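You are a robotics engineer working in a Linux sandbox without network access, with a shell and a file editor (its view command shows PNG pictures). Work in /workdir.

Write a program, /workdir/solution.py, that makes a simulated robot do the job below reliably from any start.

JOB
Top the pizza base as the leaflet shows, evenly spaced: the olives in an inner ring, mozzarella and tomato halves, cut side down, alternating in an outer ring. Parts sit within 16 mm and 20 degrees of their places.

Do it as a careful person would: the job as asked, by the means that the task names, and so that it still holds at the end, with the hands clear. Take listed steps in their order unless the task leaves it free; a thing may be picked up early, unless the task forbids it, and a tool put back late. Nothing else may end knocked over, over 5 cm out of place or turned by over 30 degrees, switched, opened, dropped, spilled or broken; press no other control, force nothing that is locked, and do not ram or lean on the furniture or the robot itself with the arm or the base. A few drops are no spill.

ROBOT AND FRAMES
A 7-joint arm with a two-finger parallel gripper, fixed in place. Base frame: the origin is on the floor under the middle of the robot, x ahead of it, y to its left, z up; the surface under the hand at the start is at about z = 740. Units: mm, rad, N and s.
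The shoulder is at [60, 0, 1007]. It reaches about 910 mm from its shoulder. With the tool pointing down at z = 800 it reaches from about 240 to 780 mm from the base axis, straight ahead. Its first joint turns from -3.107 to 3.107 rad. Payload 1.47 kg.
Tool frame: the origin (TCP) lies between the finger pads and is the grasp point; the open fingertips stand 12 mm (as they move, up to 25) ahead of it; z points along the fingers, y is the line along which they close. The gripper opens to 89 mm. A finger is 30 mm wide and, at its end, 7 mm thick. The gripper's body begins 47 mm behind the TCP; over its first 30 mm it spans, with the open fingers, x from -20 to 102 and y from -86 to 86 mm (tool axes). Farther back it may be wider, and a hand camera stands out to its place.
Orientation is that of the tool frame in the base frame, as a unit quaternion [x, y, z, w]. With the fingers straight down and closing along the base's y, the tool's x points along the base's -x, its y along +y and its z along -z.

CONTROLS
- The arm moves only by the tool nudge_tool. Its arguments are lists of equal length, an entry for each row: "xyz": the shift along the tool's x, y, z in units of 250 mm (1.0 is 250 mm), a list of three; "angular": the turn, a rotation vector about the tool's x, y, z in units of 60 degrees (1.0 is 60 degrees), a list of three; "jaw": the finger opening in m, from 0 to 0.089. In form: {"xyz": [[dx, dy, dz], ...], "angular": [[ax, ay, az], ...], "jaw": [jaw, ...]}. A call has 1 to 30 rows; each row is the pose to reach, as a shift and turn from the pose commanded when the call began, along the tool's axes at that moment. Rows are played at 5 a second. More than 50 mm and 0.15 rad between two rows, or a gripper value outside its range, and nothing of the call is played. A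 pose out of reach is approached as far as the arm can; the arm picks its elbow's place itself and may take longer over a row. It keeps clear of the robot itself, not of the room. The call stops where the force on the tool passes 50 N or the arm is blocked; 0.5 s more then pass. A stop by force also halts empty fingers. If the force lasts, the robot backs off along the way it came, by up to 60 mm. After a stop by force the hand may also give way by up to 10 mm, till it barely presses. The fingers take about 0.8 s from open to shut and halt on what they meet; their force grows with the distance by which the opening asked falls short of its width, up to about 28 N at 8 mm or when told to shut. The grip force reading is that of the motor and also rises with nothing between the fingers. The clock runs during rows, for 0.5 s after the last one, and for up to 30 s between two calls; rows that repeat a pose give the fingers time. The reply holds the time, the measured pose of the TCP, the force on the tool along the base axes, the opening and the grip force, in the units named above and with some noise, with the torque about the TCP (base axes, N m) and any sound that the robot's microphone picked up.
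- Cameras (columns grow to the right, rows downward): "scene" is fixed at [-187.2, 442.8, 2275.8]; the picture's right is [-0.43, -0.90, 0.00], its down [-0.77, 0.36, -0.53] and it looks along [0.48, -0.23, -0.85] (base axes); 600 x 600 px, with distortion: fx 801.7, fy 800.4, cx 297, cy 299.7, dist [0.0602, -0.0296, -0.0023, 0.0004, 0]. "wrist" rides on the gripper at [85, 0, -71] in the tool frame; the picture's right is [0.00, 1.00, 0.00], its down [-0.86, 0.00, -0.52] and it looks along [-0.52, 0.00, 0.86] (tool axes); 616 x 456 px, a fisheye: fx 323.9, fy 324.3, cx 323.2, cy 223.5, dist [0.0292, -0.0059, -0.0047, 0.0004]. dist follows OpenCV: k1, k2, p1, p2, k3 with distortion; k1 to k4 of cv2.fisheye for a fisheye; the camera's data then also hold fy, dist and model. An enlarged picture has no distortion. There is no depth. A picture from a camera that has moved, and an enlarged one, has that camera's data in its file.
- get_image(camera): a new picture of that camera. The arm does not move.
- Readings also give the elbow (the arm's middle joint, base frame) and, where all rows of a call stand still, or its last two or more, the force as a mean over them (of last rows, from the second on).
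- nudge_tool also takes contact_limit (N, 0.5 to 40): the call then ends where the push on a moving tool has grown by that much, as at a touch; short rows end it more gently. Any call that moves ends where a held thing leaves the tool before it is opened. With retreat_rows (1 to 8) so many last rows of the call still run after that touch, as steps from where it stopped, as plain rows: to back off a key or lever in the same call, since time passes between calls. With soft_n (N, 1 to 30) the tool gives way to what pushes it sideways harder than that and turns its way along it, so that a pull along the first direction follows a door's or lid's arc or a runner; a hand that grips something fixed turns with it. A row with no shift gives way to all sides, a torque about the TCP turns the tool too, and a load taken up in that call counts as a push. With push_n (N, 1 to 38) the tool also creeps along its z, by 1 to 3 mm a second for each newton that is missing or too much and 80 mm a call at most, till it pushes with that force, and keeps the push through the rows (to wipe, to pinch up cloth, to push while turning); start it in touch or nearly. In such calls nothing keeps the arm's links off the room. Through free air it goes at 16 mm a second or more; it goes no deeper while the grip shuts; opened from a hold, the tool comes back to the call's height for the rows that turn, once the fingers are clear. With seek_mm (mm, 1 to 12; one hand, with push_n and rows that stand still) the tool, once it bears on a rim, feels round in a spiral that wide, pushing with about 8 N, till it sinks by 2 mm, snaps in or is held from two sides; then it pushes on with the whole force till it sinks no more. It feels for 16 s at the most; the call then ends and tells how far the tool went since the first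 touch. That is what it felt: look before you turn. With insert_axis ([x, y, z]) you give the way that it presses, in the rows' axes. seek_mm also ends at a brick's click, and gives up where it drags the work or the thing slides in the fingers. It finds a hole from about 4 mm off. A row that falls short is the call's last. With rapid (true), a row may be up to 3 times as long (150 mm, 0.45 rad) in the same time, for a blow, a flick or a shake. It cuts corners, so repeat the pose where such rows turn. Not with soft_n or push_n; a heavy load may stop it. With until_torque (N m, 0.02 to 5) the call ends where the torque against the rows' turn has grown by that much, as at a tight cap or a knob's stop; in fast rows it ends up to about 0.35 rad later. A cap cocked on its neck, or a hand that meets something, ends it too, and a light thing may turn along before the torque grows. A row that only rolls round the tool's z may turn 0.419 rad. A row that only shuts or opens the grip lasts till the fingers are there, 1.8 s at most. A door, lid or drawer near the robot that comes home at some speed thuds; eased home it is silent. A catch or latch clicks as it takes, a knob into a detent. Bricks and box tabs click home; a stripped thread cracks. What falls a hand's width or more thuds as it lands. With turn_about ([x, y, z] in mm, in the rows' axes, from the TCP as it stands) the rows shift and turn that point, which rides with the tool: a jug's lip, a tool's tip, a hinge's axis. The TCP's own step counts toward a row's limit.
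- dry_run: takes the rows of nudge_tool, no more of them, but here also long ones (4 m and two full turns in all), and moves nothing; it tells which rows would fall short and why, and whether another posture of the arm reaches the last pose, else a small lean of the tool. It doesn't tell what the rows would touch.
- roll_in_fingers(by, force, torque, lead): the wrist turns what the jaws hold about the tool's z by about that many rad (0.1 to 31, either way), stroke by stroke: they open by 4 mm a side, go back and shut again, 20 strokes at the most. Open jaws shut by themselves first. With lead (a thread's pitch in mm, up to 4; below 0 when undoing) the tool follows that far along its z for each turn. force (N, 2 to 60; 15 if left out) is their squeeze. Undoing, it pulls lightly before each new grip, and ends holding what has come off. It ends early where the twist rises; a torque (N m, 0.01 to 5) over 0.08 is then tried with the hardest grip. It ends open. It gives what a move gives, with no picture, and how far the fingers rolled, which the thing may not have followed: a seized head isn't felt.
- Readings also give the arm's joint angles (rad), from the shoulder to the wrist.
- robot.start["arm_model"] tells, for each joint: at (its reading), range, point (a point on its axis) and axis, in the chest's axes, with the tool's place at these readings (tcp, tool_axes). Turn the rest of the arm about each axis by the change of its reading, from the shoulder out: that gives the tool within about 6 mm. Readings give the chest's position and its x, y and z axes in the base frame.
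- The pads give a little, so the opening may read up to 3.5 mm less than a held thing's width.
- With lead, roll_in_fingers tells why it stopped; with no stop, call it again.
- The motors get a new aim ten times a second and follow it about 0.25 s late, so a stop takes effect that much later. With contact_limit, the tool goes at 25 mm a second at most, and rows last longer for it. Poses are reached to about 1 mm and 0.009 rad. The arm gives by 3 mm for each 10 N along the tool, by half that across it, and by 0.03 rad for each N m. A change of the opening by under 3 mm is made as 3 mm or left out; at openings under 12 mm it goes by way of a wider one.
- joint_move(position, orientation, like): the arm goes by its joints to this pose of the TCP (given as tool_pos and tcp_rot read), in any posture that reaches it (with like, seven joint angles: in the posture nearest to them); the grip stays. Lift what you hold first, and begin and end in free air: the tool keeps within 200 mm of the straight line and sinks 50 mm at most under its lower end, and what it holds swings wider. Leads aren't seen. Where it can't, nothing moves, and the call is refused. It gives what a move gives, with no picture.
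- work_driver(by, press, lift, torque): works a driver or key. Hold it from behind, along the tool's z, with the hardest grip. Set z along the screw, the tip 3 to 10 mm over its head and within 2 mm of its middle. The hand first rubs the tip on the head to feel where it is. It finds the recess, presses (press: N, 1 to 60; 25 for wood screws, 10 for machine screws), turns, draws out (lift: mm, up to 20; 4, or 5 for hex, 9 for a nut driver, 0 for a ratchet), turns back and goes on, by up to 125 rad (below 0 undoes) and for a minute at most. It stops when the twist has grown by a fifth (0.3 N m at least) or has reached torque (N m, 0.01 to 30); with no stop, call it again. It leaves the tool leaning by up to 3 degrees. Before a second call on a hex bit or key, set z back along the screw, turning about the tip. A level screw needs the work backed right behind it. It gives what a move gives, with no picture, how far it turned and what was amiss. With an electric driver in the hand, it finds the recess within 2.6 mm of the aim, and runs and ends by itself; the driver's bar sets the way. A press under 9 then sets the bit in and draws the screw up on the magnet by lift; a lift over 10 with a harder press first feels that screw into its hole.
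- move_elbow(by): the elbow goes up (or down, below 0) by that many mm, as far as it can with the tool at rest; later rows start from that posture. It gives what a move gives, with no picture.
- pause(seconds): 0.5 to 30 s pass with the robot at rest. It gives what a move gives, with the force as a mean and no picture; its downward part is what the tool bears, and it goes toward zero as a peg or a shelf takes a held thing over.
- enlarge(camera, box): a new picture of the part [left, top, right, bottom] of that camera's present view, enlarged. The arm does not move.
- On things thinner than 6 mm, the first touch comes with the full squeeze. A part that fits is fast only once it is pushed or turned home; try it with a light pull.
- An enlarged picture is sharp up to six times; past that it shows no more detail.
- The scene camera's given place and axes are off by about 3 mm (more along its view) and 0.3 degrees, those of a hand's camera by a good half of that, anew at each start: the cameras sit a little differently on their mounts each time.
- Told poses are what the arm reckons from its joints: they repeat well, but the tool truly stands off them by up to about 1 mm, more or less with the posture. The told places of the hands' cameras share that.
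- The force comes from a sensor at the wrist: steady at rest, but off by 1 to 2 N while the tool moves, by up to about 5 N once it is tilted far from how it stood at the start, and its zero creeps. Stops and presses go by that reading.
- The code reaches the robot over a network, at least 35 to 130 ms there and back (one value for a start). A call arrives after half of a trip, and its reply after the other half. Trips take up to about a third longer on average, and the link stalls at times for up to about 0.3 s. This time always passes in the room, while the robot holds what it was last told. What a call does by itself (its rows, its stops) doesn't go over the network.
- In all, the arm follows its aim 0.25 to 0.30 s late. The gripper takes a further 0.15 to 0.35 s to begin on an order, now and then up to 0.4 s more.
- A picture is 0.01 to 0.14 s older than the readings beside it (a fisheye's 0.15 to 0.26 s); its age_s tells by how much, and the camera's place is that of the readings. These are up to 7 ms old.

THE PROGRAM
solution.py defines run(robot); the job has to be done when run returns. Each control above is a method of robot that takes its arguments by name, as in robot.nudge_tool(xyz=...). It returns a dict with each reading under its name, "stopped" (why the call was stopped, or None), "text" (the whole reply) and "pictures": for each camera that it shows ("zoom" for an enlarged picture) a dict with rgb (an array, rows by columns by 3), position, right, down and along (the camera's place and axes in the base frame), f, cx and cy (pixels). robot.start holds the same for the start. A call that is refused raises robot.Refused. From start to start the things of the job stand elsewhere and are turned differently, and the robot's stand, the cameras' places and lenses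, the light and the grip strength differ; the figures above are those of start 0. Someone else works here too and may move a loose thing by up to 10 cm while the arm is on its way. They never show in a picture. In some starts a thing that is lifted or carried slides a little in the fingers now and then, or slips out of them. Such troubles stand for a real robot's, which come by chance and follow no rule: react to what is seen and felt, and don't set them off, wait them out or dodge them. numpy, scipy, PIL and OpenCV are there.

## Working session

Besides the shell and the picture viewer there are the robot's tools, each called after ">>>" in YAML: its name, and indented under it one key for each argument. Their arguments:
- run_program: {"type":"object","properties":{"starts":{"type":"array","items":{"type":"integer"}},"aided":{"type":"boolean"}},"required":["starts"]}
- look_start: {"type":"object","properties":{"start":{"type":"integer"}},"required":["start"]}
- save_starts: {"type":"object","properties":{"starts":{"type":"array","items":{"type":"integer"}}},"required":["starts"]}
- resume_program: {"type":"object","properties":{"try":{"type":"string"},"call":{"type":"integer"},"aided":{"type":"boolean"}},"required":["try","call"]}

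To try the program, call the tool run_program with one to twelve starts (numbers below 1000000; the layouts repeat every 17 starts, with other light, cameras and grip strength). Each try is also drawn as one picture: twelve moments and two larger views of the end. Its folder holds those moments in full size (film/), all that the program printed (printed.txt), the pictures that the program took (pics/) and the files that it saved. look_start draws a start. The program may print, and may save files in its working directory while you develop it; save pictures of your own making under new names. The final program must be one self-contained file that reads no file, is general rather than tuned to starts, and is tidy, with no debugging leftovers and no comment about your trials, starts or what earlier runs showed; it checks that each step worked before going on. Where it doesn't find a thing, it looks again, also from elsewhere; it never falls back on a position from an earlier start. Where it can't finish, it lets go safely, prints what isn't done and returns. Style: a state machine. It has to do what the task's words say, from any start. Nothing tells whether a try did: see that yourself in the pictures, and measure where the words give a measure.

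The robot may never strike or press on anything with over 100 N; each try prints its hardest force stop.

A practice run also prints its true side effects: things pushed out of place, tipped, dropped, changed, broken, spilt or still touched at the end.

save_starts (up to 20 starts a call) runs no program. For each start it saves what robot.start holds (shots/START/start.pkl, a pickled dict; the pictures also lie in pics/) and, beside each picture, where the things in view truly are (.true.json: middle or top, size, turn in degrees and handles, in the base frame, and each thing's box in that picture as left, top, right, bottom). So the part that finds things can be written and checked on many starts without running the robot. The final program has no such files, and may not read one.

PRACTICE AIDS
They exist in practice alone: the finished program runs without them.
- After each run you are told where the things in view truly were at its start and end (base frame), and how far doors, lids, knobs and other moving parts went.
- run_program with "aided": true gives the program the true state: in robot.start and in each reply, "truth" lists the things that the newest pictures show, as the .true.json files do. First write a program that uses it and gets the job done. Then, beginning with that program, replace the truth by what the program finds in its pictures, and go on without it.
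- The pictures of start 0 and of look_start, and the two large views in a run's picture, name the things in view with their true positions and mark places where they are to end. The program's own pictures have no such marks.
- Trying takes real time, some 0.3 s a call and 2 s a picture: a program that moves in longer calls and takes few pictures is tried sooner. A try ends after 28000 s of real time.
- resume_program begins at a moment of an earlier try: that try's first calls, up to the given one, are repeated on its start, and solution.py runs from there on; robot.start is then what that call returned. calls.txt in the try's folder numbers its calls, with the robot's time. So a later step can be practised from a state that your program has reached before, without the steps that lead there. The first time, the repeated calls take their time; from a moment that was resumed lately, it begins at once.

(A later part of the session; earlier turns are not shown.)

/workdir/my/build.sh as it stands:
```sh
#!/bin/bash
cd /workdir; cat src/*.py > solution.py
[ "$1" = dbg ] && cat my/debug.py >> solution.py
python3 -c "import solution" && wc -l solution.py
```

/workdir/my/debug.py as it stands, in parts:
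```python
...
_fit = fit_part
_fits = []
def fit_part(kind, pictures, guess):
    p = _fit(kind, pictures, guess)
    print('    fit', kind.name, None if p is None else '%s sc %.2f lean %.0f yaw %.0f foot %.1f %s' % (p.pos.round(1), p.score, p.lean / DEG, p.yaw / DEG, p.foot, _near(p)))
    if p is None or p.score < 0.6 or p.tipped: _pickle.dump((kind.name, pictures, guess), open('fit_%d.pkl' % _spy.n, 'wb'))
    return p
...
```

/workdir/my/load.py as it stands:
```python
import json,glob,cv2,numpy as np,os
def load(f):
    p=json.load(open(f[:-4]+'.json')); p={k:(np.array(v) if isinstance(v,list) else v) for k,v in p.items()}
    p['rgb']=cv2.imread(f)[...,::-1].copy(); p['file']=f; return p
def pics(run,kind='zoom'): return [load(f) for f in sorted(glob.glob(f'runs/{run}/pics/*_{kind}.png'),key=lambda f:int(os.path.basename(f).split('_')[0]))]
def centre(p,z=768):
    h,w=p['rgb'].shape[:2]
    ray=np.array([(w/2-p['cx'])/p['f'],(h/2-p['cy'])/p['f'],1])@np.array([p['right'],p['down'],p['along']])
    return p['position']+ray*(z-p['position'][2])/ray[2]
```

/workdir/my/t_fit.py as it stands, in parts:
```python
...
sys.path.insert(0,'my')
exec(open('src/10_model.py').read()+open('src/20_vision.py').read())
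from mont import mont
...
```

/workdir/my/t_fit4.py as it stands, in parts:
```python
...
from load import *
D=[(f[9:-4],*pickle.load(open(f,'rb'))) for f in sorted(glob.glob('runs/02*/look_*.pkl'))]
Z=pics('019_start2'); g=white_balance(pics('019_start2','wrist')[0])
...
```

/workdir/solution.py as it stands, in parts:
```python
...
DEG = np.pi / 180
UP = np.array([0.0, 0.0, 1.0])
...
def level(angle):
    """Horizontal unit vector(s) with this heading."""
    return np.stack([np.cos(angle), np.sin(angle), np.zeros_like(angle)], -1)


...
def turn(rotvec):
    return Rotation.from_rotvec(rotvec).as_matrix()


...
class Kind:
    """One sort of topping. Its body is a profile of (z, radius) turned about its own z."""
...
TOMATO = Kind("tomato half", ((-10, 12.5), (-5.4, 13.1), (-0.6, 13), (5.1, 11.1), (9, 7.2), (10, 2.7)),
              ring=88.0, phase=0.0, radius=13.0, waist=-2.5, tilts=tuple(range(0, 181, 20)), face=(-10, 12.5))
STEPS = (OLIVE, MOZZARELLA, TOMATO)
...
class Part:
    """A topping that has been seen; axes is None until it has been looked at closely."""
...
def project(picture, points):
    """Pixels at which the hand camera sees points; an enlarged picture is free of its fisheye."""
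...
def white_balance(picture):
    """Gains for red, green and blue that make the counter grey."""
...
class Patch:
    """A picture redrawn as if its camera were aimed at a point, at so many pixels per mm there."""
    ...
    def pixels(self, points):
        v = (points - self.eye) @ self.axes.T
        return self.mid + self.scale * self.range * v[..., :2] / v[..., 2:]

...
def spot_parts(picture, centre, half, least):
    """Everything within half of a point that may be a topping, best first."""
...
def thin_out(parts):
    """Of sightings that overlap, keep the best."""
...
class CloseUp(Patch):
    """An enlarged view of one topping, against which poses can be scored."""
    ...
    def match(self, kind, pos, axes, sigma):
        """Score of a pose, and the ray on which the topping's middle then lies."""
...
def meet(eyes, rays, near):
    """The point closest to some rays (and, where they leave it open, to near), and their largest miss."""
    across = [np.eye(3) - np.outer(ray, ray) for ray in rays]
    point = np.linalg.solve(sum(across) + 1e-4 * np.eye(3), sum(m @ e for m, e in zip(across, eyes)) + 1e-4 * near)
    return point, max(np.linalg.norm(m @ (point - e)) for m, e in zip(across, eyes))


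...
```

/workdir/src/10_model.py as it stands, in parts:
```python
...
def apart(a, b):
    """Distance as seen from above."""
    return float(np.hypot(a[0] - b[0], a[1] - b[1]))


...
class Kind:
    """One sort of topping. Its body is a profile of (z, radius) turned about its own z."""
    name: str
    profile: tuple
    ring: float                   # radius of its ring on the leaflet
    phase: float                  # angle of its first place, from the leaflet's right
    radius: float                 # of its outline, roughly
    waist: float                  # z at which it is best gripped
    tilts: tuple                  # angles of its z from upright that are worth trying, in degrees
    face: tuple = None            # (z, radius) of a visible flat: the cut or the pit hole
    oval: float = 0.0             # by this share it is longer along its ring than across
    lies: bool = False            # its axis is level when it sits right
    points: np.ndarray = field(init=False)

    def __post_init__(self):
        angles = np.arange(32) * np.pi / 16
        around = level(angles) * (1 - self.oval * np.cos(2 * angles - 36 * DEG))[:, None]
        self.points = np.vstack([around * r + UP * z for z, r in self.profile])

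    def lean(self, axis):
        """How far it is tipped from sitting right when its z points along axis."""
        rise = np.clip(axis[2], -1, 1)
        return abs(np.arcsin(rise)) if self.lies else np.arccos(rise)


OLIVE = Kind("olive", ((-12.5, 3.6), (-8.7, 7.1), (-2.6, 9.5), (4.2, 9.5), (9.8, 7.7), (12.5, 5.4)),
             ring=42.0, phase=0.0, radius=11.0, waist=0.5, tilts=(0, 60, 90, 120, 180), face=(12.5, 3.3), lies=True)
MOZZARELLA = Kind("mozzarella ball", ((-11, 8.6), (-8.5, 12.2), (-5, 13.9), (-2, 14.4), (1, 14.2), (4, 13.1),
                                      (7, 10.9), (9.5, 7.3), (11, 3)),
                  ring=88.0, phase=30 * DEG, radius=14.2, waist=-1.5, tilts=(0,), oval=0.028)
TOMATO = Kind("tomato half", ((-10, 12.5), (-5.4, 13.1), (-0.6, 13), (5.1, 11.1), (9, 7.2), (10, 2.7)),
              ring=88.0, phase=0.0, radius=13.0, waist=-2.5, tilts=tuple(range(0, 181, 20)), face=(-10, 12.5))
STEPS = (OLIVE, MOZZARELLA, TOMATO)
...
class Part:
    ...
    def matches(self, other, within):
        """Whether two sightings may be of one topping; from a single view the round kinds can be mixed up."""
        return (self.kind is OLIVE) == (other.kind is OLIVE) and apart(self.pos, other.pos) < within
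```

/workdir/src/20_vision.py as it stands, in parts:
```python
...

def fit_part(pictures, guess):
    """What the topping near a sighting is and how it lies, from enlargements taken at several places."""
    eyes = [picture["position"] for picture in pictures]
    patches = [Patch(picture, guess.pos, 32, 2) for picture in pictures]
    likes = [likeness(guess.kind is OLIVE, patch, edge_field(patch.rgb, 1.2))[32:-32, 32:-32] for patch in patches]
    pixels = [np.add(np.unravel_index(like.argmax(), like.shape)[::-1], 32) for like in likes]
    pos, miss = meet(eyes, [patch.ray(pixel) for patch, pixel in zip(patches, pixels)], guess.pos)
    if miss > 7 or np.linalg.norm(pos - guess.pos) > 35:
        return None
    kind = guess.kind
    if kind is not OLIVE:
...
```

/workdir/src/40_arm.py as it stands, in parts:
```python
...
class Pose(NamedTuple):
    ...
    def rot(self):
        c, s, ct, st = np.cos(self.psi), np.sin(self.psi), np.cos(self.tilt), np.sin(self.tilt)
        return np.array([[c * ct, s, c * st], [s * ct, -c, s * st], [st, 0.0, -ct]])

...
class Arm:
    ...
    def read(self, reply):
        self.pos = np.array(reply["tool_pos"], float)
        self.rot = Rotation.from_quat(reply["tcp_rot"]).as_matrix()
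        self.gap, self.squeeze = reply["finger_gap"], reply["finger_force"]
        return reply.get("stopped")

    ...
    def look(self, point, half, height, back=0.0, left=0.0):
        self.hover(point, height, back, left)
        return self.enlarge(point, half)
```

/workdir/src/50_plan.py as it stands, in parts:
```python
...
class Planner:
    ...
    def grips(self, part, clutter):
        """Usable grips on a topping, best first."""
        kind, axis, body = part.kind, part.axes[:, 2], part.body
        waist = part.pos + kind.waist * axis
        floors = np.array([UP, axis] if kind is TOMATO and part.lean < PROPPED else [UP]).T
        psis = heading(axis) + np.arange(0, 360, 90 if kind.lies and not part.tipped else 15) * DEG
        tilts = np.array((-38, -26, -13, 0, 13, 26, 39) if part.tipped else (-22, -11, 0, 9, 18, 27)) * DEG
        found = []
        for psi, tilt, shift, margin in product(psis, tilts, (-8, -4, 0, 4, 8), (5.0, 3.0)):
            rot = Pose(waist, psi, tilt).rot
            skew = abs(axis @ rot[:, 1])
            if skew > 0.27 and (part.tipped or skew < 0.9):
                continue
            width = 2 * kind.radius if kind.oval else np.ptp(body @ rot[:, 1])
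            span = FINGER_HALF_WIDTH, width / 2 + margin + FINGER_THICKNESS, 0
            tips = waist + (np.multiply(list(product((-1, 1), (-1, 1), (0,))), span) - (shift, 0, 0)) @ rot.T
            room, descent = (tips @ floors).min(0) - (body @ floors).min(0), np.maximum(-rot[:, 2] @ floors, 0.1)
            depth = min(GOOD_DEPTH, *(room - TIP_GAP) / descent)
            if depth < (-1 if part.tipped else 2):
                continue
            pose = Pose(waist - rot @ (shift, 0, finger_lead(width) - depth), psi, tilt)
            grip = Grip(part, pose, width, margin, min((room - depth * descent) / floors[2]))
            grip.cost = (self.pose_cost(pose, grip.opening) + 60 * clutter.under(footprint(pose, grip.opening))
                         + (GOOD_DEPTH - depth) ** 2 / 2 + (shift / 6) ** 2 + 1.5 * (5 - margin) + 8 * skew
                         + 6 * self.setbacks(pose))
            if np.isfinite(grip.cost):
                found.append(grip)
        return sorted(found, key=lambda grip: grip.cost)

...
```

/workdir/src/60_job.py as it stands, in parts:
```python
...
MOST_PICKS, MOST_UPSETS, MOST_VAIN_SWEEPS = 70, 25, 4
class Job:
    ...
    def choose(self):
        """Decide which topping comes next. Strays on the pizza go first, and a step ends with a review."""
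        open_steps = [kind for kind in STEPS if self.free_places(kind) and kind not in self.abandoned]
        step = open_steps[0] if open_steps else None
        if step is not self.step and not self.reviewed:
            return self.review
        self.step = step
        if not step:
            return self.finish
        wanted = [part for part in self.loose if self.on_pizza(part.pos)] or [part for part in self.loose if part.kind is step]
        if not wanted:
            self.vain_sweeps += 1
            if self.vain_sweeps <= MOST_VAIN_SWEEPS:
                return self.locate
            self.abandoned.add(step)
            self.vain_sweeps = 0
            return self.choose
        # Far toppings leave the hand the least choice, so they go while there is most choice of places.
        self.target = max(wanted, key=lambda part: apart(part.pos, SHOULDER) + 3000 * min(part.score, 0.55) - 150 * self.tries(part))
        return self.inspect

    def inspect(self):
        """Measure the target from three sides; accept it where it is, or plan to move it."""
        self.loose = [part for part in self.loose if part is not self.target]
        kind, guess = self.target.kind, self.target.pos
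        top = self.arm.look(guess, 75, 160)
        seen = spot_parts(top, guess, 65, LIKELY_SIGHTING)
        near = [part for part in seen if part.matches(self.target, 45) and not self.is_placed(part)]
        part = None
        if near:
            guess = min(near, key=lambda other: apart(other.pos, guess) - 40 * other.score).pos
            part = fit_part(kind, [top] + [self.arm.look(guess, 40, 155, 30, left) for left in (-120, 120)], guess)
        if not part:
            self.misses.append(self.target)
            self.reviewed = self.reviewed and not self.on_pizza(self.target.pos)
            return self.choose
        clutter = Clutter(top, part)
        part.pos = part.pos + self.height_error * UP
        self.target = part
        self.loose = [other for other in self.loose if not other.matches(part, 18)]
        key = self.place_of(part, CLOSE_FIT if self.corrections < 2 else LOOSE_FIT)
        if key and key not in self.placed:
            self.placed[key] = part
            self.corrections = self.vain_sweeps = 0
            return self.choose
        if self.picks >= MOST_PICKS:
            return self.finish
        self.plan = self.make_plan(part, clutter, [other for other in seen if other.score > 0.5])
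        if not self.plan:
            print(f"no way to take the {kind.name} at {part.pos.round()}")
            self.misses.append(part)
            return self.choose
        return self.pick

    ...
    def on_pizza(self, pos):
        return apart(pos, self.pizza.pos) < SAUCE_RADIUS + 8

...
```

```bash
cd /workdir; python3 - <<'E'
import re
s=open('src/60_job.py').read()
s=s.replace('''        wanted = [part for part in self.loose if self.on_pizza(part.pos)] or [part for part in self.loose if part.kind is step]
''','''        wanted = ([part for part in self.loose if self.on_pizza(part.pos)]
                  or [part for part in self.loose if part.kind is step]
                  or [part for part in self.loose if part.kind.resembles(step) and part.axes is None])
''')
s=s.replace('''        kind, guess = self.target.kind, self.target.pos
        top''','''        guess = self.target.pos
        top''')
s=s.replace('''            guess = min(near, key=lambda other: apart(other.pos, guess) - 40 * other.score).pos
            part = fit_part(kind, [top] + [self.arm.look(guess, 40, 155, 30, left) for left in (-120, 120)], guess)
''','''            sighting = min(near, key=lambda other: apart(other.pos, guess) - 40 * other.score)
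            part = fit_part([top] + [self.arm.look(sighting.pos, 40, 155, 30, left) for left in (-120, 120)], sighting)
''')
s=s.replace('''        if self.picks >= MOST_PICKS:
''','''        if part.kind is not self.step and not self.on_pizza(part.pos):
            self.loose.append(part)
            return self.choose
        if self.picks >= MOST_PICKS:
''')
s=s.replace('''print(f"no way to take the {kind.name} at''','''print(f"no way to take the {part.kind.name} at''')
open('src/60_job.py','w').write(s)
s=open('src/10_model.py').read()
s=s.replace('''        return abs(np.arcsin(rise)) if self.lies else np.arccos(rise)
''','''        return abs(np.arcsin(rise)) if self.lies else np.arccos(rise)

    def resembles(self, other):
        """From a single view, the two round kinds can be mixed up."""
        return self.lies == other.lies
''')
s=s.replace('''        """Whether two sightings may be of one topping; from a single view the round kinds can be mixed up."""
        return (self.kind is OLIVE) == (other.kind is OLIVE) and apart''','''        """Whether two sightings may be of one topping."""
        return self.kind.resembles(other.kind) and apart''')
open('src/10_model.py','w').write(s)
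s=open('my/debug.py').read()
s=s.replace('''def fit_part(kind, pictures, guess):
    p = _fit(kind, pictures, guess)
''','''def fit_part(pictures, guess):
    p = _fit(pictures, guess); kind = (p or guess).kind
''').replace("_pickle.dump((kind.name, pictures, guess),","_pickle.dump((kind.name, pictures, guess.pos),")
open('my/debug.py','w').write(s)
E
my/build.sh; python3 my/t_fit4.py x
```

```text
1247 solution.py
start102/look_0 t tilt 0 lean 0 err [-0.7  1.2 -1.9] y [0.96 0.94 0.91] [(0.84, 6), (0.84, 3), (0.83, 2), (0.82, 8)] 0.7
start102/look_1 t tilt 0 lean 0 err [-0.8  0.7 -1.1] y [0.96 0.95 0.89] [(0.85, 7), (0.84, 10), (0.84, 3), (0.72, 177)] 0.6
start102/look_2 t tilt 46 lean 49 err [-0.2  1.1 -0.3] y [0.97 0.9  0.86] [(0.71, 49), (0.71, 49), (0.54, 33), (0.54, 22)] 0.6
start102/look_3 o tilt 0 lean 0 err [-0.4  0.5  0.3] y [0.97 0.9  0.86] [(0.85, 89), (0.84, 88), (0.69, 92), (0.51, 169)] 0.5
start103/look_0 t tilt 135 lean 140 err [ 2.3  0.3 -1.6] y [1.   0.93 0.82] [(0.69, 140), (0.56, 25), (0.56, 22), (0.51, 15)] 0.5
start103/look_1 t tilt 0 lean 0 err [ 1.1  0.7 -3. ] y [0.97 0.95 0.95] [(0.86, 10), (0.86, 4), (0.72, 173), (0.63, 99)] 0.6
start103/look_2 t tilt 0 lean 0 err [ 1.4  0.1 -2.7] y [0.96 0.97 0.94] [(0.84, 6), (0.83, 1), (0.69, 172), (0.62, 98)] 0.5
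start103/look_3 o tilt 0 lean 0 err [ 1.  -1.5 -0.1] y [0.96 0.97 0.94] [(0.85, 91), (0.85, 89), (0.65, 93), (0.65, 91)] 0.4
start104/look_0 t tilt 180 lean 175 err [ 0.1  1.3 -0.2] y [0.87 0.98 1.  ] [(0.71, 175), (0.62, 51), (0.62, 20), (0.62, 20)] 0.5
start104/look_1 t tilt 37 lean 43 err [ 2.6 -0.2 -2.3] y [0.98 0.95 0.83] [(0.68, 43), (0.54, 40), (0.51, 160), (0.5, 59)] 0.5
start104/look_2 t tilt 0 lean 0 err [ 2.2  0.2 -1.7] y [0.96 0.95 0.95] [(0.83, 5), (0.83, 1), (0.71, 173), (0.6, 100)] 0.5
start104/look_3 o tilt 0 lean 0 err [ 1.7 -1.1  1. ] y [0.96 0.95 0.95] [(0.86, 90), (0.86, 89), (0.69, 92), (0.54, 154)] 0.4
start106/look_0 t tilt 38 lean 43 err [ 1.6  1.4 -0.2] y [0.98 0.81 0.92] [(0.68, 43), (0.68, 43), (0.58, 163), (0.58, 27)] 0.5
start106/look_1 t tilt 43 lean 48 err [ 2.4 -0.9 -0.9] y [0.97 0.93 0.87] [(0.69, 49), (0.69, 48), (0.54, 21), (0.53, 42)] 0.5
start106/look_2 t tilt 0 lean 0 err [ 1.1 -0.1 -0.9] y [0.97 0.97 0.95] [(0.78, 10), (0.77, 5), (0.7, 170), (0.69, 168)] 0.5
start106/look_3 o tilt 0 lean 0 err [ 0.5 -2.2  1.9] y [0.97 0.97 0.95] [(0.85, 90), (0.84, 92), (0.83, 88), (0.69, 90)] 0.4
start107/look_0 t tilt 135 lean 137 err [-0.5  0.6 -5.4] y [0.99 0.94 0.85] [(0.67, 137), (0.55, 19), (0.55, 18), (0.54, 32)] 0.5
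start107/look_1 t tilt 0 lean 0 err [-1.3  0.7 -6.4] y [0.96 0.95 0.93] [(0.84, 4), (0.83, 3), (0.68, 175), (0.61, 64)] 0.5
start107/look_2 t tilt 0 lean 0 err [-1.5  1.1 -7.3] y [0.96 0.97 0.91] [(0.83, 2), (0.83, 2), (0.7, 175), (0.58, 122)] 0.5
start107/look_3 o tilt 0 lean 0 err [-0.7  1.9 -5.3] y [0.96 0.97 0.91] [(0.8, 89), (0.78, 92), (0.57, 105), (0.57, 105)] 0.4
start108/look_0 t tilt 0 lean 0 err [ 0.9  0.2 -0.6] y [0.98 0.93 0.92] [(0.87, 0), (0.86, 3), (0.74, 172), (0.74, 171)] 0.6
start108/look_1 t tilt 0 lean 0 err [ 0.6  0.7 -0.6] y [0.98 0.94 0.92] [(0.87, 4), (0.87, 2), (0.86, 0), (0.73, 177)] 0.6
start108/look_2 t tilt 0 lean 0 err [-0.2 -0.9 -1.7] y [0.98 0.95 0.96] [(0.86, 2), (0.86, 2), (0.86, 1), (0.72, 174)] 0.6
start108/look_3 o tilt 0 lean 0 err [-1.5 -0.8  1.6] y [0.98 0.95 0.96] [(0.83, 89), (0.81, 92), (0.59, 95), (0.59, 95)] 0.4
start109/look_0 t tilt 135 lean 129 err [1.3 0.7 1.5] y [1.   0.99 0.93] [(0.76, 129), (0.62, 16), (0.61, 168), (0.61, 63)] 0.5
start109/look_1 t tilt 0 lean 0 err [ 0.3  1.  -0.1] y [0.95 0.9  0.96] [(0.85, 2), (0.85, 0), (0.84, 3), (0.7, 178)] 0.5
start109/look_2 t tilt 0 lean 0 err [ 0.2 -0.4 -0.1] y [0.95 0.96 0.94] [(0.83, 3), (0.82, 0), (0.7, 173), (0.69, 176)] 0.6
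start109/look_3 o tilt 0 lean 0 err [-0.8 -0.3  2.7] y [0.95 0.96 0.94] [(0.84, 89), (0.84, 88), (0.61, 95), (0.59, 105)] 0.4
start111/look_0 t tilt 39 lean 43 err [-0.4 -1.1  1.3] y [0.91 0.79 0.9 ] [(0.74, 43), (0.62, 70), (0.61, 165), (0.61, 40)] 0.5
start111/look_1 t tilt 0 lean 0 err [-0.5  1.6 -1.5] y [0.71 0.88 0.91] [(0.83, 6), (0.82, 0), (0.71, 173), (0.69, 171)] 0.6
start111/look_2 t tilt 0 lean 0 err [ 62.4 -52.3  -0.5] y [0.77 0.93 0.96] [(0.79, 11), (0.79, 10), (0.67, 168), (0.66, 166)] 0.6
start111/look_3 o tilt 0 lean 0 err [0.8 1.2 2.5] y [0.77 0.93 0.96] [(0.84, 92), (0.83, 88), (0.7, 89), (0.53, 166)] 0.5
start115/look_0 t tilt 0 lean 0 err [-0.1 -0.5 -0.3] y [0.95 0.89 0.93] [(0.85, 6), (0.84, 4), (0.74, 175), (0.73, 174)] 0.6
start115/look_1 t tilt 0 lean 0 err [ 0.2 -0.3 -0.3] y [0.95 0.87 0.94] [(0.77, 5), (0.77, 4), (0.64, 175), (0.61, 65)] 0.6
start115/look_2 t tilt 36 lean 40 err [ 0.6 -0.3  0.2] y [0.96 0.82 0.9 ] [(0.75, 40), (0.62, 163), (0.62, 27), (0.61, 71)] 0.5
start115/look_3 o tilt 0 lean 0 err [-2.2  0.4  2.1] y [0.96 0.82 0.9 ] [(0.83, 88), (0.82, 87), (0.6, 95), (0.6, 93)] 0.4
start121/look_0 None 0 [0.96 0.82 0.9 ] []
start121/look_1 t tilt 0 lean 0 err [42.4 32.1 -0.7] y [0.82 0.9  0.91] [(0.83, 4), (0.83, 4), (0.69, 177), (0.69, 174)] 0.6
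start121/look_2 t tilt 0 lean 0 err [ 46.5 -29.3  -1.8] y [0.73 0.77 0.92] [(0.8, 9), (0.8, 7), (0.8, 3), (0.67, 178)] 0.6
start121/look_3 o tilt 0 lean 0 err [ 0.8 -0.1 -0.4] y [0.73 0.77 0.92] [(0.85, 89), (0.85, 88), (0.61, 95), (0.6, 105)] 0.4
start128/look_0 t tilt 110 lean 113 err [1.7 0.9 1.2] y [0.9  0.91 0.81] [(0.67, 113), (0.53, 80), (0.52, 79), (0.5, 10)] 0.5
start128/look_1 t tilt 39 lean 44 err [0.7 1.1 1.8] y [0.96 0.8  0.94] [(0.72, 46), (0.72, 44), (0.62, 164), (0.6, 27)] 0.5
start128/look_2 t tilt 0 lean 0 err [2.1 1.6 0.8] y [0.95 0.96 0.95] [(0.86, 4), (0.86, 3), (0.86, 1), (0.73, 176)] 0.6
start128/look_3 o tilt 0 lean 0 err [ 3.  -1.   2.9] y [0.95 0.96 0.95] [(0.87, 91), (0.87, 90), (0.65, 91), (0.64, 96)] 0.5
start138/look_0 t tilt 180 lean 173 err [-1.8  1.5  1.1] y [0.87 0.99 1.  ] [(0.68, 173), (0.62, 51), (0.61, 17), (0.6, 18)] 0.5
start138/look_1 t tilt 37 lean 43 err [ 2.1  1.8 -0.9] y [0.97 0.93 0.87] [(0.7, 43), (0.69, 42), (0.54, 37), (0.52, 162)] 0.6
start138/look_2 t tilt 0 lean 0 err [ 2.2  2.2 -0.2] y [0.97 0.95 0.95] [(0.83, 2), (0.82, 3), (0.69, 177), (0.6, 100)] 0.6
start138/look_3 o tilt 0 lean 0 err [ 3.5 -0.1 -0.3] y [0.97 0.95 0.95] [(0.86, 91), (0.85, 89), (0.65, 91), (0.64, 94)] 0.5
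019 t tilt 180 lean 176 err [ -1.   -0.8 -22.8] y [0.87 0.98 1.  ] [(0.76, 176), (0.67, 47), (0.67, 14), (0.66, 47)] 0.5
019 t tilt 180 lean 172 err [ 0.6 -0.7 -4.2] y [1. 1. 1.] [(0.7, 172), (0.66, 12), (0.64, 54), (0.59, 34)] 0.5
```

```bash
cd /workdir; cat > my/v_fit.py <<'E'
import sys,pickle,time,glob; sys.path[:0]=['.','my']
from solution import *
from load import *
rows=[]
items=[pickle.load(open(f'runs/020_start{a}/look_{b}.pkl','rb'))[:3] for a,b in ((104,0),(138,0),(103,0),(128,0),(106,2),(121,2),(121,0))]
Z=pics('019_start2'); g=white_balance(pics('019_start2','wrist')[0])
items.append(('tomato half',[dict(p,rgb=p['rgb']*g) for p in Z[-4:-1]],np.array((681,-112,775.))))
for name,P,guess in items:
    p=fit_part(P,Part(TOMATO,guess)); row=[]
    for pic in P:
        v=Patch(pic,(p.pos if p else guess),20,4.5); im=v.rgb.clip(0,255).astype(np.uint8).copy()
        row.append(im.copy())
        if p:
            hull=cv2.convexHull(v.pixels(p.body).astype(np.float32))[:,0]
            cv2.polylines(im,[(hull*16).astype(np.int32)],True,(255,0,0),1,cv2.LINE_AA,4)
            rim=v.pixels(p.pos+(level(np.arange(24)*np.pi/12)*12.5+UP*-10)@p.axes.T)
            cv2.polylines(im,[(rim*16).astype(np.int32)],True,(0,0,255),1,cv2.LINE_AA,4)
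        row.append(im)
    rows.append(np.hstack(row))
cv2.imwrite('my/m0.png',np.vstack(rows)[...,::-1])
E
python3 my/v_fit.py
```

```text
(no output)
```

View /workdir/my/m0.png

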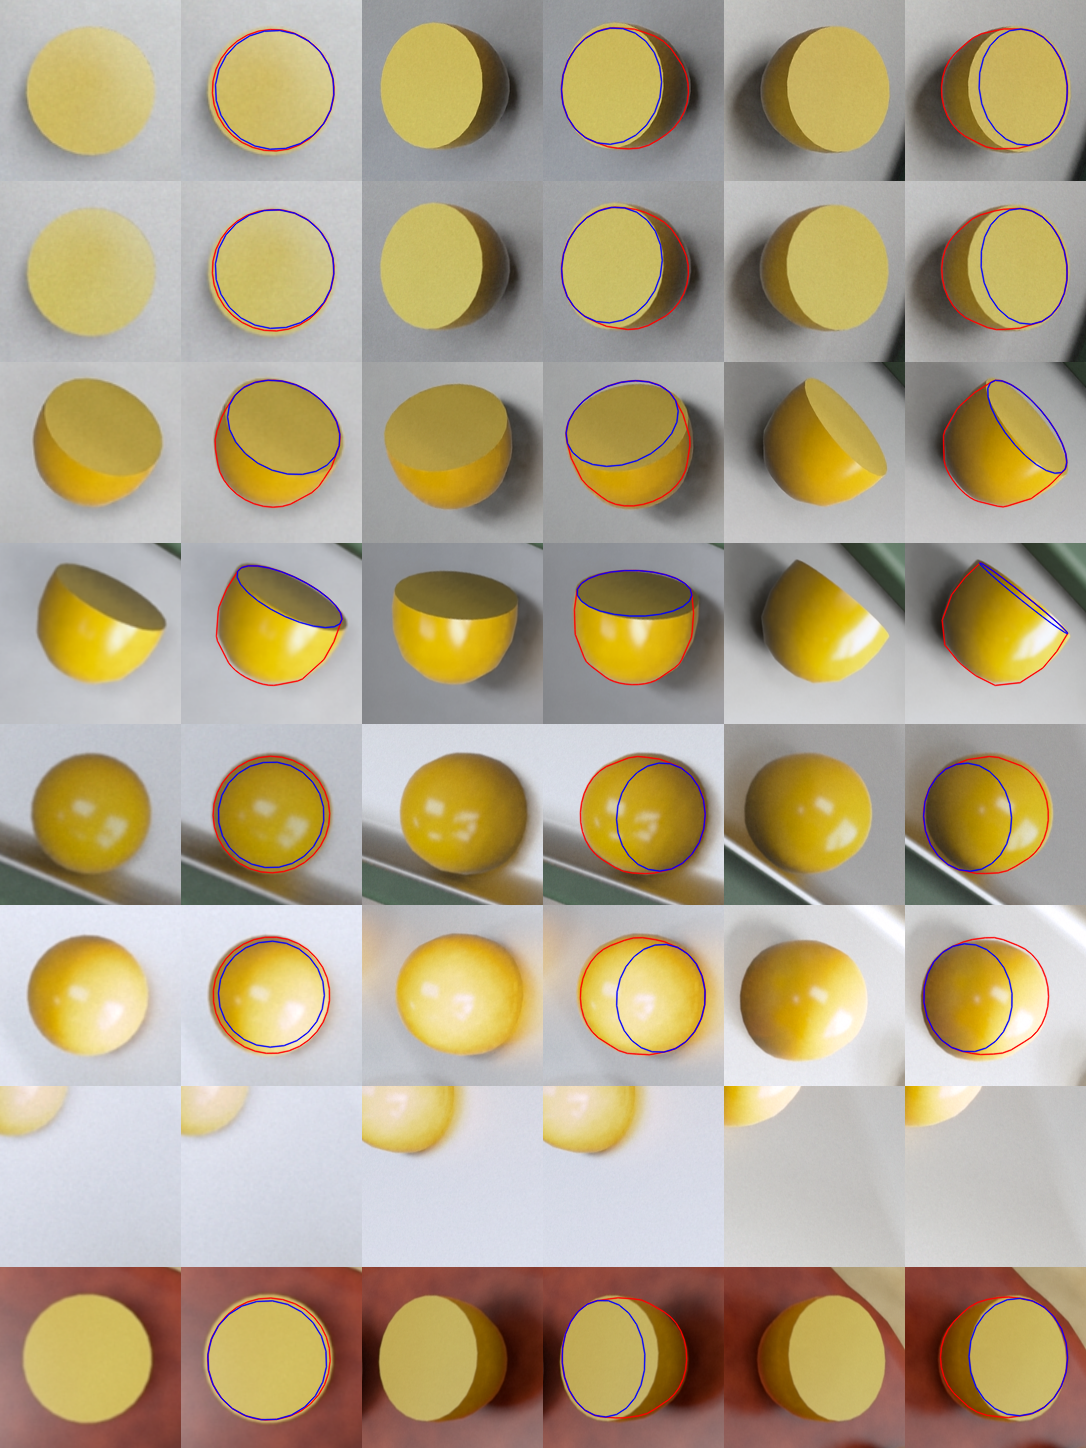

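```bash
cd /workdir; cat > my/t_prof.py <<'E'
import sys,pickle,time,glob; sys.path[:0]=['.','my']
from solution import *
import solution as S
from load import *
D=[pickle.load(open(f,'rb')) for f in sorted(glob.glob('runs/02*/look_*.pkl'))]
items=[]
for name,P,guess,T in D:
    if name!='tomato half': continue
    p=fit_part(P,Part(TOMATO,guess))
    if p is None: continue
    if not p.tipped and len([i for i in items if not i[0].tipped])>=10: continue
    items.append([p,[CloseUp(pic,p.pos) for pic in P],T['tilt']])
print(len(items))
def mk(v):
    zs=[-10,-8.5,-5,-1,2.5,5.5,8,9.5,v[9]]
    return Kind("t",tuple(zip(zs,v[:9])),ring=88,phase=0,radius=13,waist=-2.5,tilts=(0,),face=(-10,v[0]))
def sc(k,p,views,axes=None,s=1.2):
    r=[v.match(k,p.pos,p.axes if axes is None else axes,s) for v in views]
    return np.mean([a for a,b in r]),[b for a,b in r]
def repose(k):
    for it in items:
        p,views,t=it
        for step in (4,2,1):
            for _ in range(5):
                b=sc(k,p,views)[0]
                c=max(((sc(k,p,views,p.axes@turn(sg*step*DEG*ax))[0],p.axes@turn(sg*step*DEG*ax)) for ax in np.eye(3)[:2] for sg in (1,-1)),key=lambda r:r[0])
                if c[0]<=b: break
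                p.axes=c[1]
        p.pos=meet([v.eye for v in views],sc(k,p,views)[1],p.pos)[0]
v=np.array([13.3,13.2,13.1,12.9,12.1,10.7,8.2,5,2,10.])
for rnd in range(4):
    k=mk(v); repose(k)
    tot=lambda v:np.mean([sc(mk(v),p,views)[0] for p,views,t in items])
    b=tot(v)
    for step in (0.4,0.15):
        for i in range(10):
            for sg in (1,-1):
                while True:
                    w=v.copy(); w[i]+=sg*step
                    c=tot(w)
                    if c>b: b,v=c,w
                    else: break
    print(round(b,3),v.round(2))
k=mk(v)
print([(t,round(p.lean/DEG),round(sc(k,p,views)[0],2)) for p,views,t in items])
E
python3 my/t_prof.py
```

```text
24
0.823 [13.3  13.45 13.65 13.15 12.   10.4   7.65  5.15  3.35 10.  ]
0.847 [13.45 13.6  13.65 13.15 11.85 10.25  7.5   4.6   2.85 10.  ]
0.849 [13.45 13.6  13.65 13.15 11.85 10.1   7.35  4.3   2.3  10.  ]
0.848 [13.45 13.2  13.65 13.15 11.85 10.1   7.35  4.    2.05 10.  ]
[(0, 0, np.float64(0.87)), (0, 4, np.float64(0.87)), (46, 45, np.float64(0.76)), (135, 136, np.float64(1.0)), (0, 3, np.float64(0.9)), (0, 1, np.float64(0.87)), (180, 180, np.float64(0.9)), (37, 39, np.float64(0.75)), (0, 2, np.float64(0.87)), (38, 38, np.float64(0.74)), (43, 43, np.float64(0.73)), (0, 3, np.float64(0.8)), (135, 136, np.float64(0.94)), (0, 2, np.float64(0.82)), (0, 2, np.float64(0.85)), (0, 0, np.float64(0.88)), (0, 2, np.float64(0.88)), (135, 135, np.float64(0.97)), (39, 37, np.float64(0.78)), (36, 36, np.float64(0.81)), (110, 111, np.float64(0.93)), (39, 40, np.float64(0.79)), (180, 180, np.float64(0.88)), (37, 39, np.float64(0.74))]
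```

```bash
cd /workdir; grep -A8 "fit tomato" runs/019_start0/printed.txt | grep -E "plan|rows 3 " | head -24; python3 -c "
import json,glob
for s in (0,2,104):
  for t in json.load(open(glob.glob(f'shots/{s}/pics/*scene.true.json')[0])) if True else []:
    pass
" 2>/dev/null; ls shots/2/pics; head -c 1500 shots/2/pics/*scene*true.json
```

```text
    plan 4.2 grip 0.9 psi 15 tilt 0 w 26.1 m 5 slack 1.8 held [ 0.   0.  17.6] stretch 582 -> [628. -55. 765.] psi -12 tilt 0 z 792.6
      #365 t=593.9 rows 3 lim None z=784.8 F=[-0.2, -0.2, 0.0] jaw 22.9 gap 26.0 sq 7.3 
    plan 4.2 grip 0.9 psi 11 tilt 0 w 26.2 m 5 slack 1.8 held [ 0.   0.  17.6] stretch 553 -> [664. 117. 765.] psi -12 tilt 0 z 792.6
      #391 t=637.0 rows 3 lim None z=784.5 F=[-0.5, -0.5, 0.5] jaw 23.0 gap 26.0 sq 7.7 
    plan 4.4 grip 1.0 psi 2 tilt 0 w 26.2 m 5 slack 1.8 held [ 0.   0.  17.6] stretch 538 -> [711. -28. 765.] psi -42 tilt 0 z 792.6
      #417 t=678.4 rows 3 lim None z=784.5 F=[-0.1, -0.5, -0.2] jaw 23.0 gap 26.0 sq 6.8 
    plan 4.5 grip 0.9 psi 0 tilt 0 w 26.2 m 5 slack 1.8 held [ 0.   0.  17.6] stretch 524 -> [581.  90. 765.] psi -42 tilt 0 z 792.6
      #443 t=721.5 rows 3 lim None z=784.9 F=[0.3, -0.9, 0.2] jaw 23.0 gap 25.5 sq 6.2 
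    plan 4.6 grip 0.9 psi 16 tilt 0 w 26.1 m 5 slack 1.8 held [ 0.   0.  17.6] stretch 409 -> [562.   3. 765.] psi 18 tilt 0 z 792.6
      #467 t=759.3 rows 3 lim 3.0 z=770.4 F=[-0.1, -0.9, 0.0] jaw 36.1 gap 36.1 sq 0.1 
      #470 t=764.8 rows 3 lim None z=766.5 F=[-0.2, -0.5, 0.4] jaw 22.9 gap 25.2 sq 4.9 
    plan 16.1 grip 15.2 psi -14 tilt 39 w 26.2 m 5 slack 2.3 held [-0.4  0.  20. ] stretch 405 -> [412.  -7. 740.] psi 90 tilt -8 z 770.1
      #497 t=808.6 rows 3 lim None z=772.6 F=[0.3, -0.5, 0.5] jaw 23.0 gap 25.5 sq 6.3 
    plan 4.6 grip 0.9 psi 13 tilt 0 w 26.2 m 5 slack 1.8 held [ 0.   0.  17.6] stretch 276 -> [730.  58. 765.] psi 18 tilt 0 z 792.6
      #514 t=842.9 rows 3 lim 3.0 z=771.8 F=[-0.2, -0.6, 0.0] jaw 36.2 gap 36.1 sq 0.0 
      #517 t=849.2 rows 3 lim None z=766.7 F=[0.0, -0.8, -0.1] jaw 23.0 gap 25.5 sq 7.7 
000_scene.json
000_scene.png
000_scene.true.json
000_wrist.json
000_wrist.png
000_wrist.true.json
{"time_s": 0.0, "things": [{"name": "pizza base", "centre": [605.0, -70.0, 764.0], "size": [264.0, 264.0, 14.0], "yaw": -90.0, "tilt": 0, "foot_top_z": [757.0, 771.0], "box": [232, 255, 367, 383]}, {"name": "black olive", "centre": [577.0, -289.0, 767.0], "size": [25.0, 19.0, 19.0], "yaw": -90.0, "tilt": 0, "foot_top_z": [758.0, 777.0], "box": [404, 331, 417, 341]}, {"name": "black olive", "centre": [573.0, -348.0, 767.0], "size": [25.0, 19.0, 19.0], "yaw": -23.0, "tilt": 0, "foot_top_z": [758.0, 777.0], "box": [434, 333, 446, 346]}, {"name": "black olive", "centre": [577.0, -409.0, 767.0], "size": [25.0, 19.0, 19.0], "yaw": 44.0, "tilt": 0, "foot_top_z": [758.0, 777.0], "box": [465, 334, 478, 346]}, {"name": "black olive", "centre": [633.0, -291.0, 767.0], "size": [25.0, 19.0, 19.0], "yaw": 111.0, "tilt": 0, "foot_top_z": [758.0, 777.0], "box":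 [404, 304, 418, 314]}, {"name": "black olive", "centre": [637.0, -352.0, 767.0], "size": [25.0, 19.0, 19.0], "yaw": 178.0, "tilt": 0, "foot_top_z": [758.0, 777.0], "box": [437, 303, 447, 316]}, {"name": "black olive", "centre": [634.0, -409.0, 767.0], "size": [25.0, 19.0, 19.0], "yaw": -115.0, "tilt": 0, "foot_top_z": [758.0, 777.0], "box": [465, 307, 478, 318]}, {"name": "mozzarella ball", "centre": [655.0, 270.0, 769.0], "size": [30.0, 28.0, 22.0], "yaw": -90.0, "tilt": 0, "foot_top_z": [758.0, 780.0], "box": [124, 275, 138, 289]}, {"name": "mozzarella ball", "centre": [651.0, 212.0, 769.0], "size": [30.0, 28.0, 22.0], "yaw": -23.0,
```

```bash
cd /workdir; python3 - <<'E'
s=open('src/10_model.py').read()
s=s.replace('''TOMATO = Kind("tomato half", ((-10, 12.5), (-5.4, 13.1), (-0.6, 13), (5.1, 11.1), (9, 7.2), (10, 2.7)),
              ring=88.0, phase=0.0, radius=13.0, waist=-2.5, tilts=tuple(range(0, 181, 20)), face=(-10, 12.5))''',
'''TOMATO = Kind("tomato half", ((-10, 13.45), (-5, 13.65), (-1, 13.15), (2.5, 11.85), (5.5, 10.1), (8, 7.35),
                              (9.5, 4.1), (10, 2.1)),
              ring=88.0, phase=0.0, radius=13.1, waist=-3.5, tilts=tuple(range(0, 181, 20)), face=(-10, 13.45))''')
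s=s.replace("    radius: float                 # of its outline, roughly","    radius: float                 # half its width in the grip")
open('src/10_model.py','w').write(s)
s=open('src/50_plan.py').read()
s=s.replace("width = 2 * kind.radius if kind.oval else np.ptp(body @ rot[:, 1])","width = np.ptp(body @ rot[:, 1]) if kind.lies else 2 * kind.radius")
open('src/50_plan.py','w').write(s)
E
sed -i 's/half its width in the grip/half its width, on average/' src/10_model.py
my/build.sh; python3 my/t_fit4.py | cut -c1-150
```

```text
1248 solution.py
start102/look_0 t tilt 0 lean 0 err [-0.5  0.8 -0.6] y [0.96 0.94 0.91] [(0.87, 3), (0.87, 2), (0.86, 4), (0.67, 175)] 0.7
start102/look_1 t tilt 0 lean 0 err [-0.7  0.6  0. ] y [0.96 0.95 0.89] [(0.88, 3), (0.65, 177), (0.65, 162), (0.64, 54)] 0.5
start102/look_2 t tilt 46 lean 45 err [-0.9  1.   0.4] y [0.97 0.9  0.86] [(0.76, 45), (0.56, 19), (0.55, 14), (0.55, 14)] 0.5
start103/look_0 t tilt 135 lean 137 err [ 1.7  0.2 -2.1] y [1.   0.93 0.82] [(0.97, 137), (0.57, 15), (0.57, 12), (0.52, 51)] 0.6
start103/look_1 t tilt 0 lean 0 err [ 1.1  0.5 -1.8] y [0.97 0.95 0.95] [(0.9, 0), (0.89, 3), (0.64, 177), (0.61, 160)] 0.6
start103/look_2 t tilt 0 lean 0 err [ 1.4  0.5 -1.4] y [0.96 0.97 0.94] [(0.87, 2), (0.87, 0), (0.62, 172), (0.62, 166)] 0.6
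start104/look_0 t tilt 180 lean 180 err [ 0.3  1.6 -1.3] y [0.87 0.98 1.  ] [(0.92, 180), (0.67, 27), (0.63, 24), (0.6, 49)] 0.5
start104/look_1 t tilt 37 lean 40 err [ 1.9 -0.3 -1.5] y [0.98 0.95 0.83] [(0.73, 40), (0.54, 170), (0.54, 167), (0.54, 28)] 0.6
start104/look_2 t tilt 0 lean 0 err [ 2.2  0.  -0.4] y [0.96 0.95 0.95] [(0.87, 0), (0.87, 0), (0.63, 167), (0.62, 169)] 0.6
start106/look_0 t tilt 38 lean 37 err [1.2 1.5 0.7] y [0.98 0.81 0.92] [(0.75, 37), (0.59, 13), (0.58, 50), (0.57, 164)] 0.6
start106/look_1 t tilt 43 lean 45 err [ 1.7 -1.  -0.3] y [0.97 0.93 0.87] [(0.72, 45), (0.71, 42), (0.55, 165), (0.55, 16)] 0.6
start106/look_2 t tilt 0 lean 0 err [ 1.9 -0.2  0.2] y [0.97 0.97 0.95] [(0.8, 6), (0.8, 4), (0.61, 161), (0.61, 159)] 0.7
start107/look_0 t tilt 135 lean 134 err [-1.   0.5 -5.5] y [0.99 0.94 0.85] [(0.88, 134), (0.58, 16), (0.58, 14), (0.55, 26)] 0.6
start107/look_1 t tilt 0 lean 0 err [-1.3  0.7 -5.2] y [0.96 0.95 0.93] [(0.82, 3), (0.82, 2), (0.62, 61), (0.61, 180)] 0.6
start107/look_2 t tilt 0 lean 0 err [-1.5  1.3 -5.9] y [0.96 0.97 0.91] [(0.84, 1), (0.84, 0), (0.65, 176), (0.64, 167)] 0.7
start108/look_0 t tilt 0 lean 0 err [0.9 0.2 0.7] y [0.98 0.93 0.92] [(0.89, 3), (0.89, 1), (0.88, 1), (0.66, 171)] 0.6
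start108/look_1 t tilt 0 lean 0 err [0.3 0.6 0.8] y [0.98 0.94 0.92] [(0.89, 1), (0.89, 0), (0.89, 0), (0.65, 177)] 0.7
start108/look_2 t tilt 0 lean 0 err [-0.1 -0.8 -0.5] y [0.98 0.95 0.96] [(0.9, 3), (0.9, 0), (0.64, 174), (0.59, 151)] 0.6
start109/look_0 t tilt 135 lean 136 err [0.9 0.7 0.3] y [1.   0.99 0.93] [(0.93, 136), (0.67, 155), (0.66, 12), (0.63, 12)] 0.6
start109/look_1 t tilt 0 lean 0 err [0.4 0.9 1.1] y [0.95 0.9  0.96] [(0.87, 0), (0.66, 179), (0.66, 177), (0.62, 61)] 0.6
start109/look_2 t tilt 0 lean 0 err [ 0.4 -0.2  1. ] y [0.95 0.96 0.94] [(0.85, 4), (0.85, 3), (0.85, 2), (0.62, 170)] 0.6
start111/look_0 t tilt 39 lean 37 err [-0.8 -1.1  2.1] y [0.91 0.79 0.9 ] [(0.79, 37), (0.64, 20), (0.62, 165), (0.61, 170)] 0.6
start111/look_1 t tilt 0 lean 0 err [-0.6  1.9 -0.3] y [0.71 0.88 0.91] [(0.87, 1), (0.86, 0), (0.65, 167), (0.65, 167)] 0.6
start111/look_2 t tilt 0 lean 0 err [ 62.  -52.    1.2] y [0.77 0.93 0.96] [(0.81, 3), (0.8, 1), (0.66, 169), (0.65, 175)] 0.6
start115/look_0 t tilt 0 lean 0 err [ 0.2 -0.6  1. ] y [0.95 0.89 0.93] [(0.86, 3), (0.86, 1), (0.68, 180), (0.67, 56)] 0.6
start115/look_1 t tilt 0 lean 0 err [ 0.1 -0.3  1.2] y [0.95 0.87 0.94] [(0.78, 2), (0.78, 0), (0.63, 60), (0.62, 160)] 0.6
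start115/look_2 t tilt 36 lean 36 err [ 0.1 -0.4  1. ] y [0.96 0.82 0.9 ] [(0.82, 36), (0.63, 20), (0.62, 48), (0.61, 174)] 0.6
start121/look_0 None 0 [0.96 0.82 0.9 ] []
start121/look_1 t tilt 0 lean 0 err [42.2 32.2  0.6] y [0.82 0.9  0.91] [(0.85, 0), (0.62, 170), (0.6, 127), (0.56, 142)] 0.5
start121/look_2 t tilt 0 lean 0 err [ 46.2 -29.   -0.7] y [0.73 0.77 0.92] [(0.82, 3), (0.82, 2), (0.82, 0), (0.62, 169)] 0.6
start128/look_0 t tilt 110 lean 110 err [1.5 0.9 0.9] y [0.9  0.91 0.81] [(0.91, 110), (0.59, 80), (0.5, 15), (0.49, 14)] 0.6
start128/look_1 t tilt 39 lean 40 err [0.2 1.  2.3] y [0.96 0.8  0.94] [(0.78, 40), (0.74, 28), (0.62, 163), (0.62, 162)] 0.6
start128/look_2 t tilt 0 lean 0 err [1.8 1.5 1.9] y [0.95 0.96 0.95] [(0.87, 3), (0.87, 3), (0.64, 168), (0.58, 62)] 0.5
start138/look_0 t tilt 180 lean 180 err [-1.6  2.  -0. ] y [0.87 0.99 1.  ] [(0.9, 180), (0.66, 43), (0.65, 23), (0.62, 28)] 0.5
start138/look_1 t tilt 37 lean 37 err [1.6 1.5 0.1] y [0.97 0.93 0.87] [(0.73, 37), (0.73, 36), (0.56, 170), (0.53, 44)] 0.6
start138/look_2 t tilt 0 lean 0 err [2.  2.3 1.1] y [0.97 0.95 0.95] [(0.86, 3), (0.85, 3), (0.62, 177), (0.61, 177)] 0.6
019 t tilt 180 lean 180 err [ -0.9  -0.8 -23.6] y [0.87 0.98 1.  ] [(0.97, 180), (0.72, 44), (0.71, 27), (0.69, 26)] 0.5
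019 t tilt 180 lean 180 err [ 0.1 -0.1 -5.4] y [1. 1. 1.] [(0.94, 180), (0.7, 48), (0.7, 44), (0.63, 47)] 0.5
```

```bash
cd /workdir; cat > my/t_spot.py <<'E'
import sys,pickle,time,glob; sys.path[:0]=['.','my']
from solution import *
from load import *
from multiprocessing import Pool
def one(d):
    run=d.split('/')[1]
    Z=pics(run); g=white_balance(pics(run,'wrist')[0])
    seen=[]
    for p in Z[:8]:
        p=dict(p,rgb=p['rgb']*g); c=centre(p)
        seen+=spot_parts(p,c,135,0.3)
    seen=thin_out(seen)
    return run+' '+' | '.join(k.name[0]+' '+' '.join('%d'%(p.score*100)+('(%d,%d)'%tuple(p.pos[:2]) if p.score<0.45 else '') for p in seen if p.kind is k) for k in STEPS)
if __name__=='__main__':
    for r in Pool(4).map(one,sorted(glob.glob('runs/020_*')+glob.glob('runs/019_*'))): print(r)
E
python3 my/t_spot.py; nproc
```

```text
019_start0 o 73 71 67 60 53 51 | m 70 64 59 55 55 50 39(521,15) 31(848,58) 31(534,-29) 30(652,-93) | t 91 81 71 69 66 51 31(555,119)
019_start2 o 94 88 87 77 69 68 | m 89 85 81 71 66 56 33(784,-14) 31(781,115) 30(631,55) | t 93 89 86 85 78 76 32(479,-40) 30(659,47)
020_start102 o 88 84 83 83 78 76 | m 68 66 62 59 57 54 33(526,-11) 30(847,59) 30(843,193) | t 88 87 80 79 77 76 65 32(534,-29) 30(521,12)
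020_start103 o 95 91 89 75 74 68 | m 71 71 71 70 55 53 31(792,178) 31(794,45) 31(629,103) 30(655,96) | t 79 78 77 77 76 75 31(483,14) 30(477,-14)
020_start104 o 96 93 90 87 83 75 | m 83 75 74 71 68 47 31(660,45) 31(483,-44) 30(788,-18) 30(633,52) | t 86 84 84 78 71 69
020_start106 o 104 98 94 92 91 84 | m 77 75 67 61 61 56 31(790,-42) 31(482,-42) 30(632,51) 30(787,91) | t 82 81 81 80 72 61
020_start107 o 82 77 73 64 63 62 | m 68 68 65 63 55 51 32(793,160) 31(796,20) 30(634,53) | t 90 86 82 79 73 71 31(479,-40)
020_start108 o 89 88 87 71 71 63 | m 86 85 82 73 67 63 31(792,-77) | t 93 87 84 78 73 68 68 30(672,-225) 30(655,-4)
020_start109 o 89 80 75 73 60 53 | m 71 71 65 61 61 53 33(630,53) 30(481,-43) 30(795,-10) | t 91 87 80 75 71 70 67 31(671,-176)
020_start111 o 89 81 80 77 76 66 | m 65 62 61 60 60 55 31(631,55) | t 80 74 68 64 61 44(419,263) 31(476,-89)
020_start115 o 81 79 72 64 58 48 35(766,-357) | m 73 67 66 62 62 60 33(793,-140) 31(619,-243) 30(476,-139) | t 92 83 77 76 68 65 63 30(666,-226)
020_start121 o 78 75 73 72 64 61 | m 73 70 58 58 56 50 40(716,209) 31(478,-88) 31(784,114) 30(636,54) 30(787,-17) | t 78 74 70 64 53
020_start128 o 94 93 91 90 87 84 | m 73 68 64 64 63 59 31(790,156) 30(793,22) 30(632,54) | t 85 76 75 74 68 50 30(484,-34)
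020_start138 o 88 88 82 78 63 62 | m 86 73 71 63 54 43(654,213) 30(789,-16) 30(484,-31) 30(630,56) | t 86 85 83 82 78 74
2
```

```bash
cd /workdir; cat > my/t_spot2.py <<'E'
import sys,pickle,time,glob; sys.path[:0]=['.','my']
from solution import *
from load import *
for run in sys.argv[1:]:
    Z=pics(run); g=white_balance(pics(run,'wrist')[0])
    seen=[]; ims=[]
    for p in Z[:8]:
        p=dict(p,rgb=p['rgb']*g); c=centre(p)
        s=spot_parts(p,c,135,0.25); seen+=s
        im=p['rgb'].clip(0,255).astype(np.uint8).copy()
        for q in s:
            u=project(p,q.pos); cv2.putText(im,q.kind.name[0]+'%d'%(q.score*100),(int(u[0])+15,int(u[1])),0,0.8,(255,0,0),2)
        ims.append(cv2.resize(im,(380,380)))
    print(run,[(p.kind.name[0],int(p.pos[0]),int(p.pos[1]),int(p.score*100)) for p in thin_out(seen) if p.kind is not OLIVE and p.score>0.35])
cv2.imwrite('my/m0.png',np.vstack([np.hstack(ims[:4]),np.hstack(ims[4:])])[...,::-1])
E
python3 my/t_spot2.py 020_start102 020_start108 020_start121
```

```text
020_start102 [('t', 463, 276, 88), ('t', 602, 250, 87), ('t', 463, 259, 80), ('t', 601, 370, 79), ('t', 546, 371, 77), ('t', 481, 359, 76), ('m', 760, 250, 68), ('m', 699, 311, 66), ('t', 608, 309, 65), ('m', 703, 370, 62), ('m', 763, 309, 59), ('m', 759, 369, 57), ('m', 704, 251, 54)]
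020_start108 [('t', 497, 220, 93), ('t', 401, 92, 87), ('m', 711, 217, 86), ('m', 715, 156, 85), ('t', 400, 109, 84), ('m', 655, 218, 82), ('t', 554, 99, 78), ('m', 712, 97, 73), ('t', 557, 217, 73), ('t', 432, 216, 68), ('t', 561, 157, 68), ('m', 656, 99, 67), ('m', 651, 159, 63)]
020_start121 [('t', 554, 147, 78), ('t', 558, 269, 74), ('m', 713, 150, 73), ('t', 562, 209, 70), ('m', 411, 141, 70), ('t', 503, 211, 64), ('m', 656, 151, 58), ('m', 652, 211, 58), ('m', 712, 269, 56), ('t', 432, 231, 53), ('m', 656, 270, 50), ('m', 716, 209, 40)]
```

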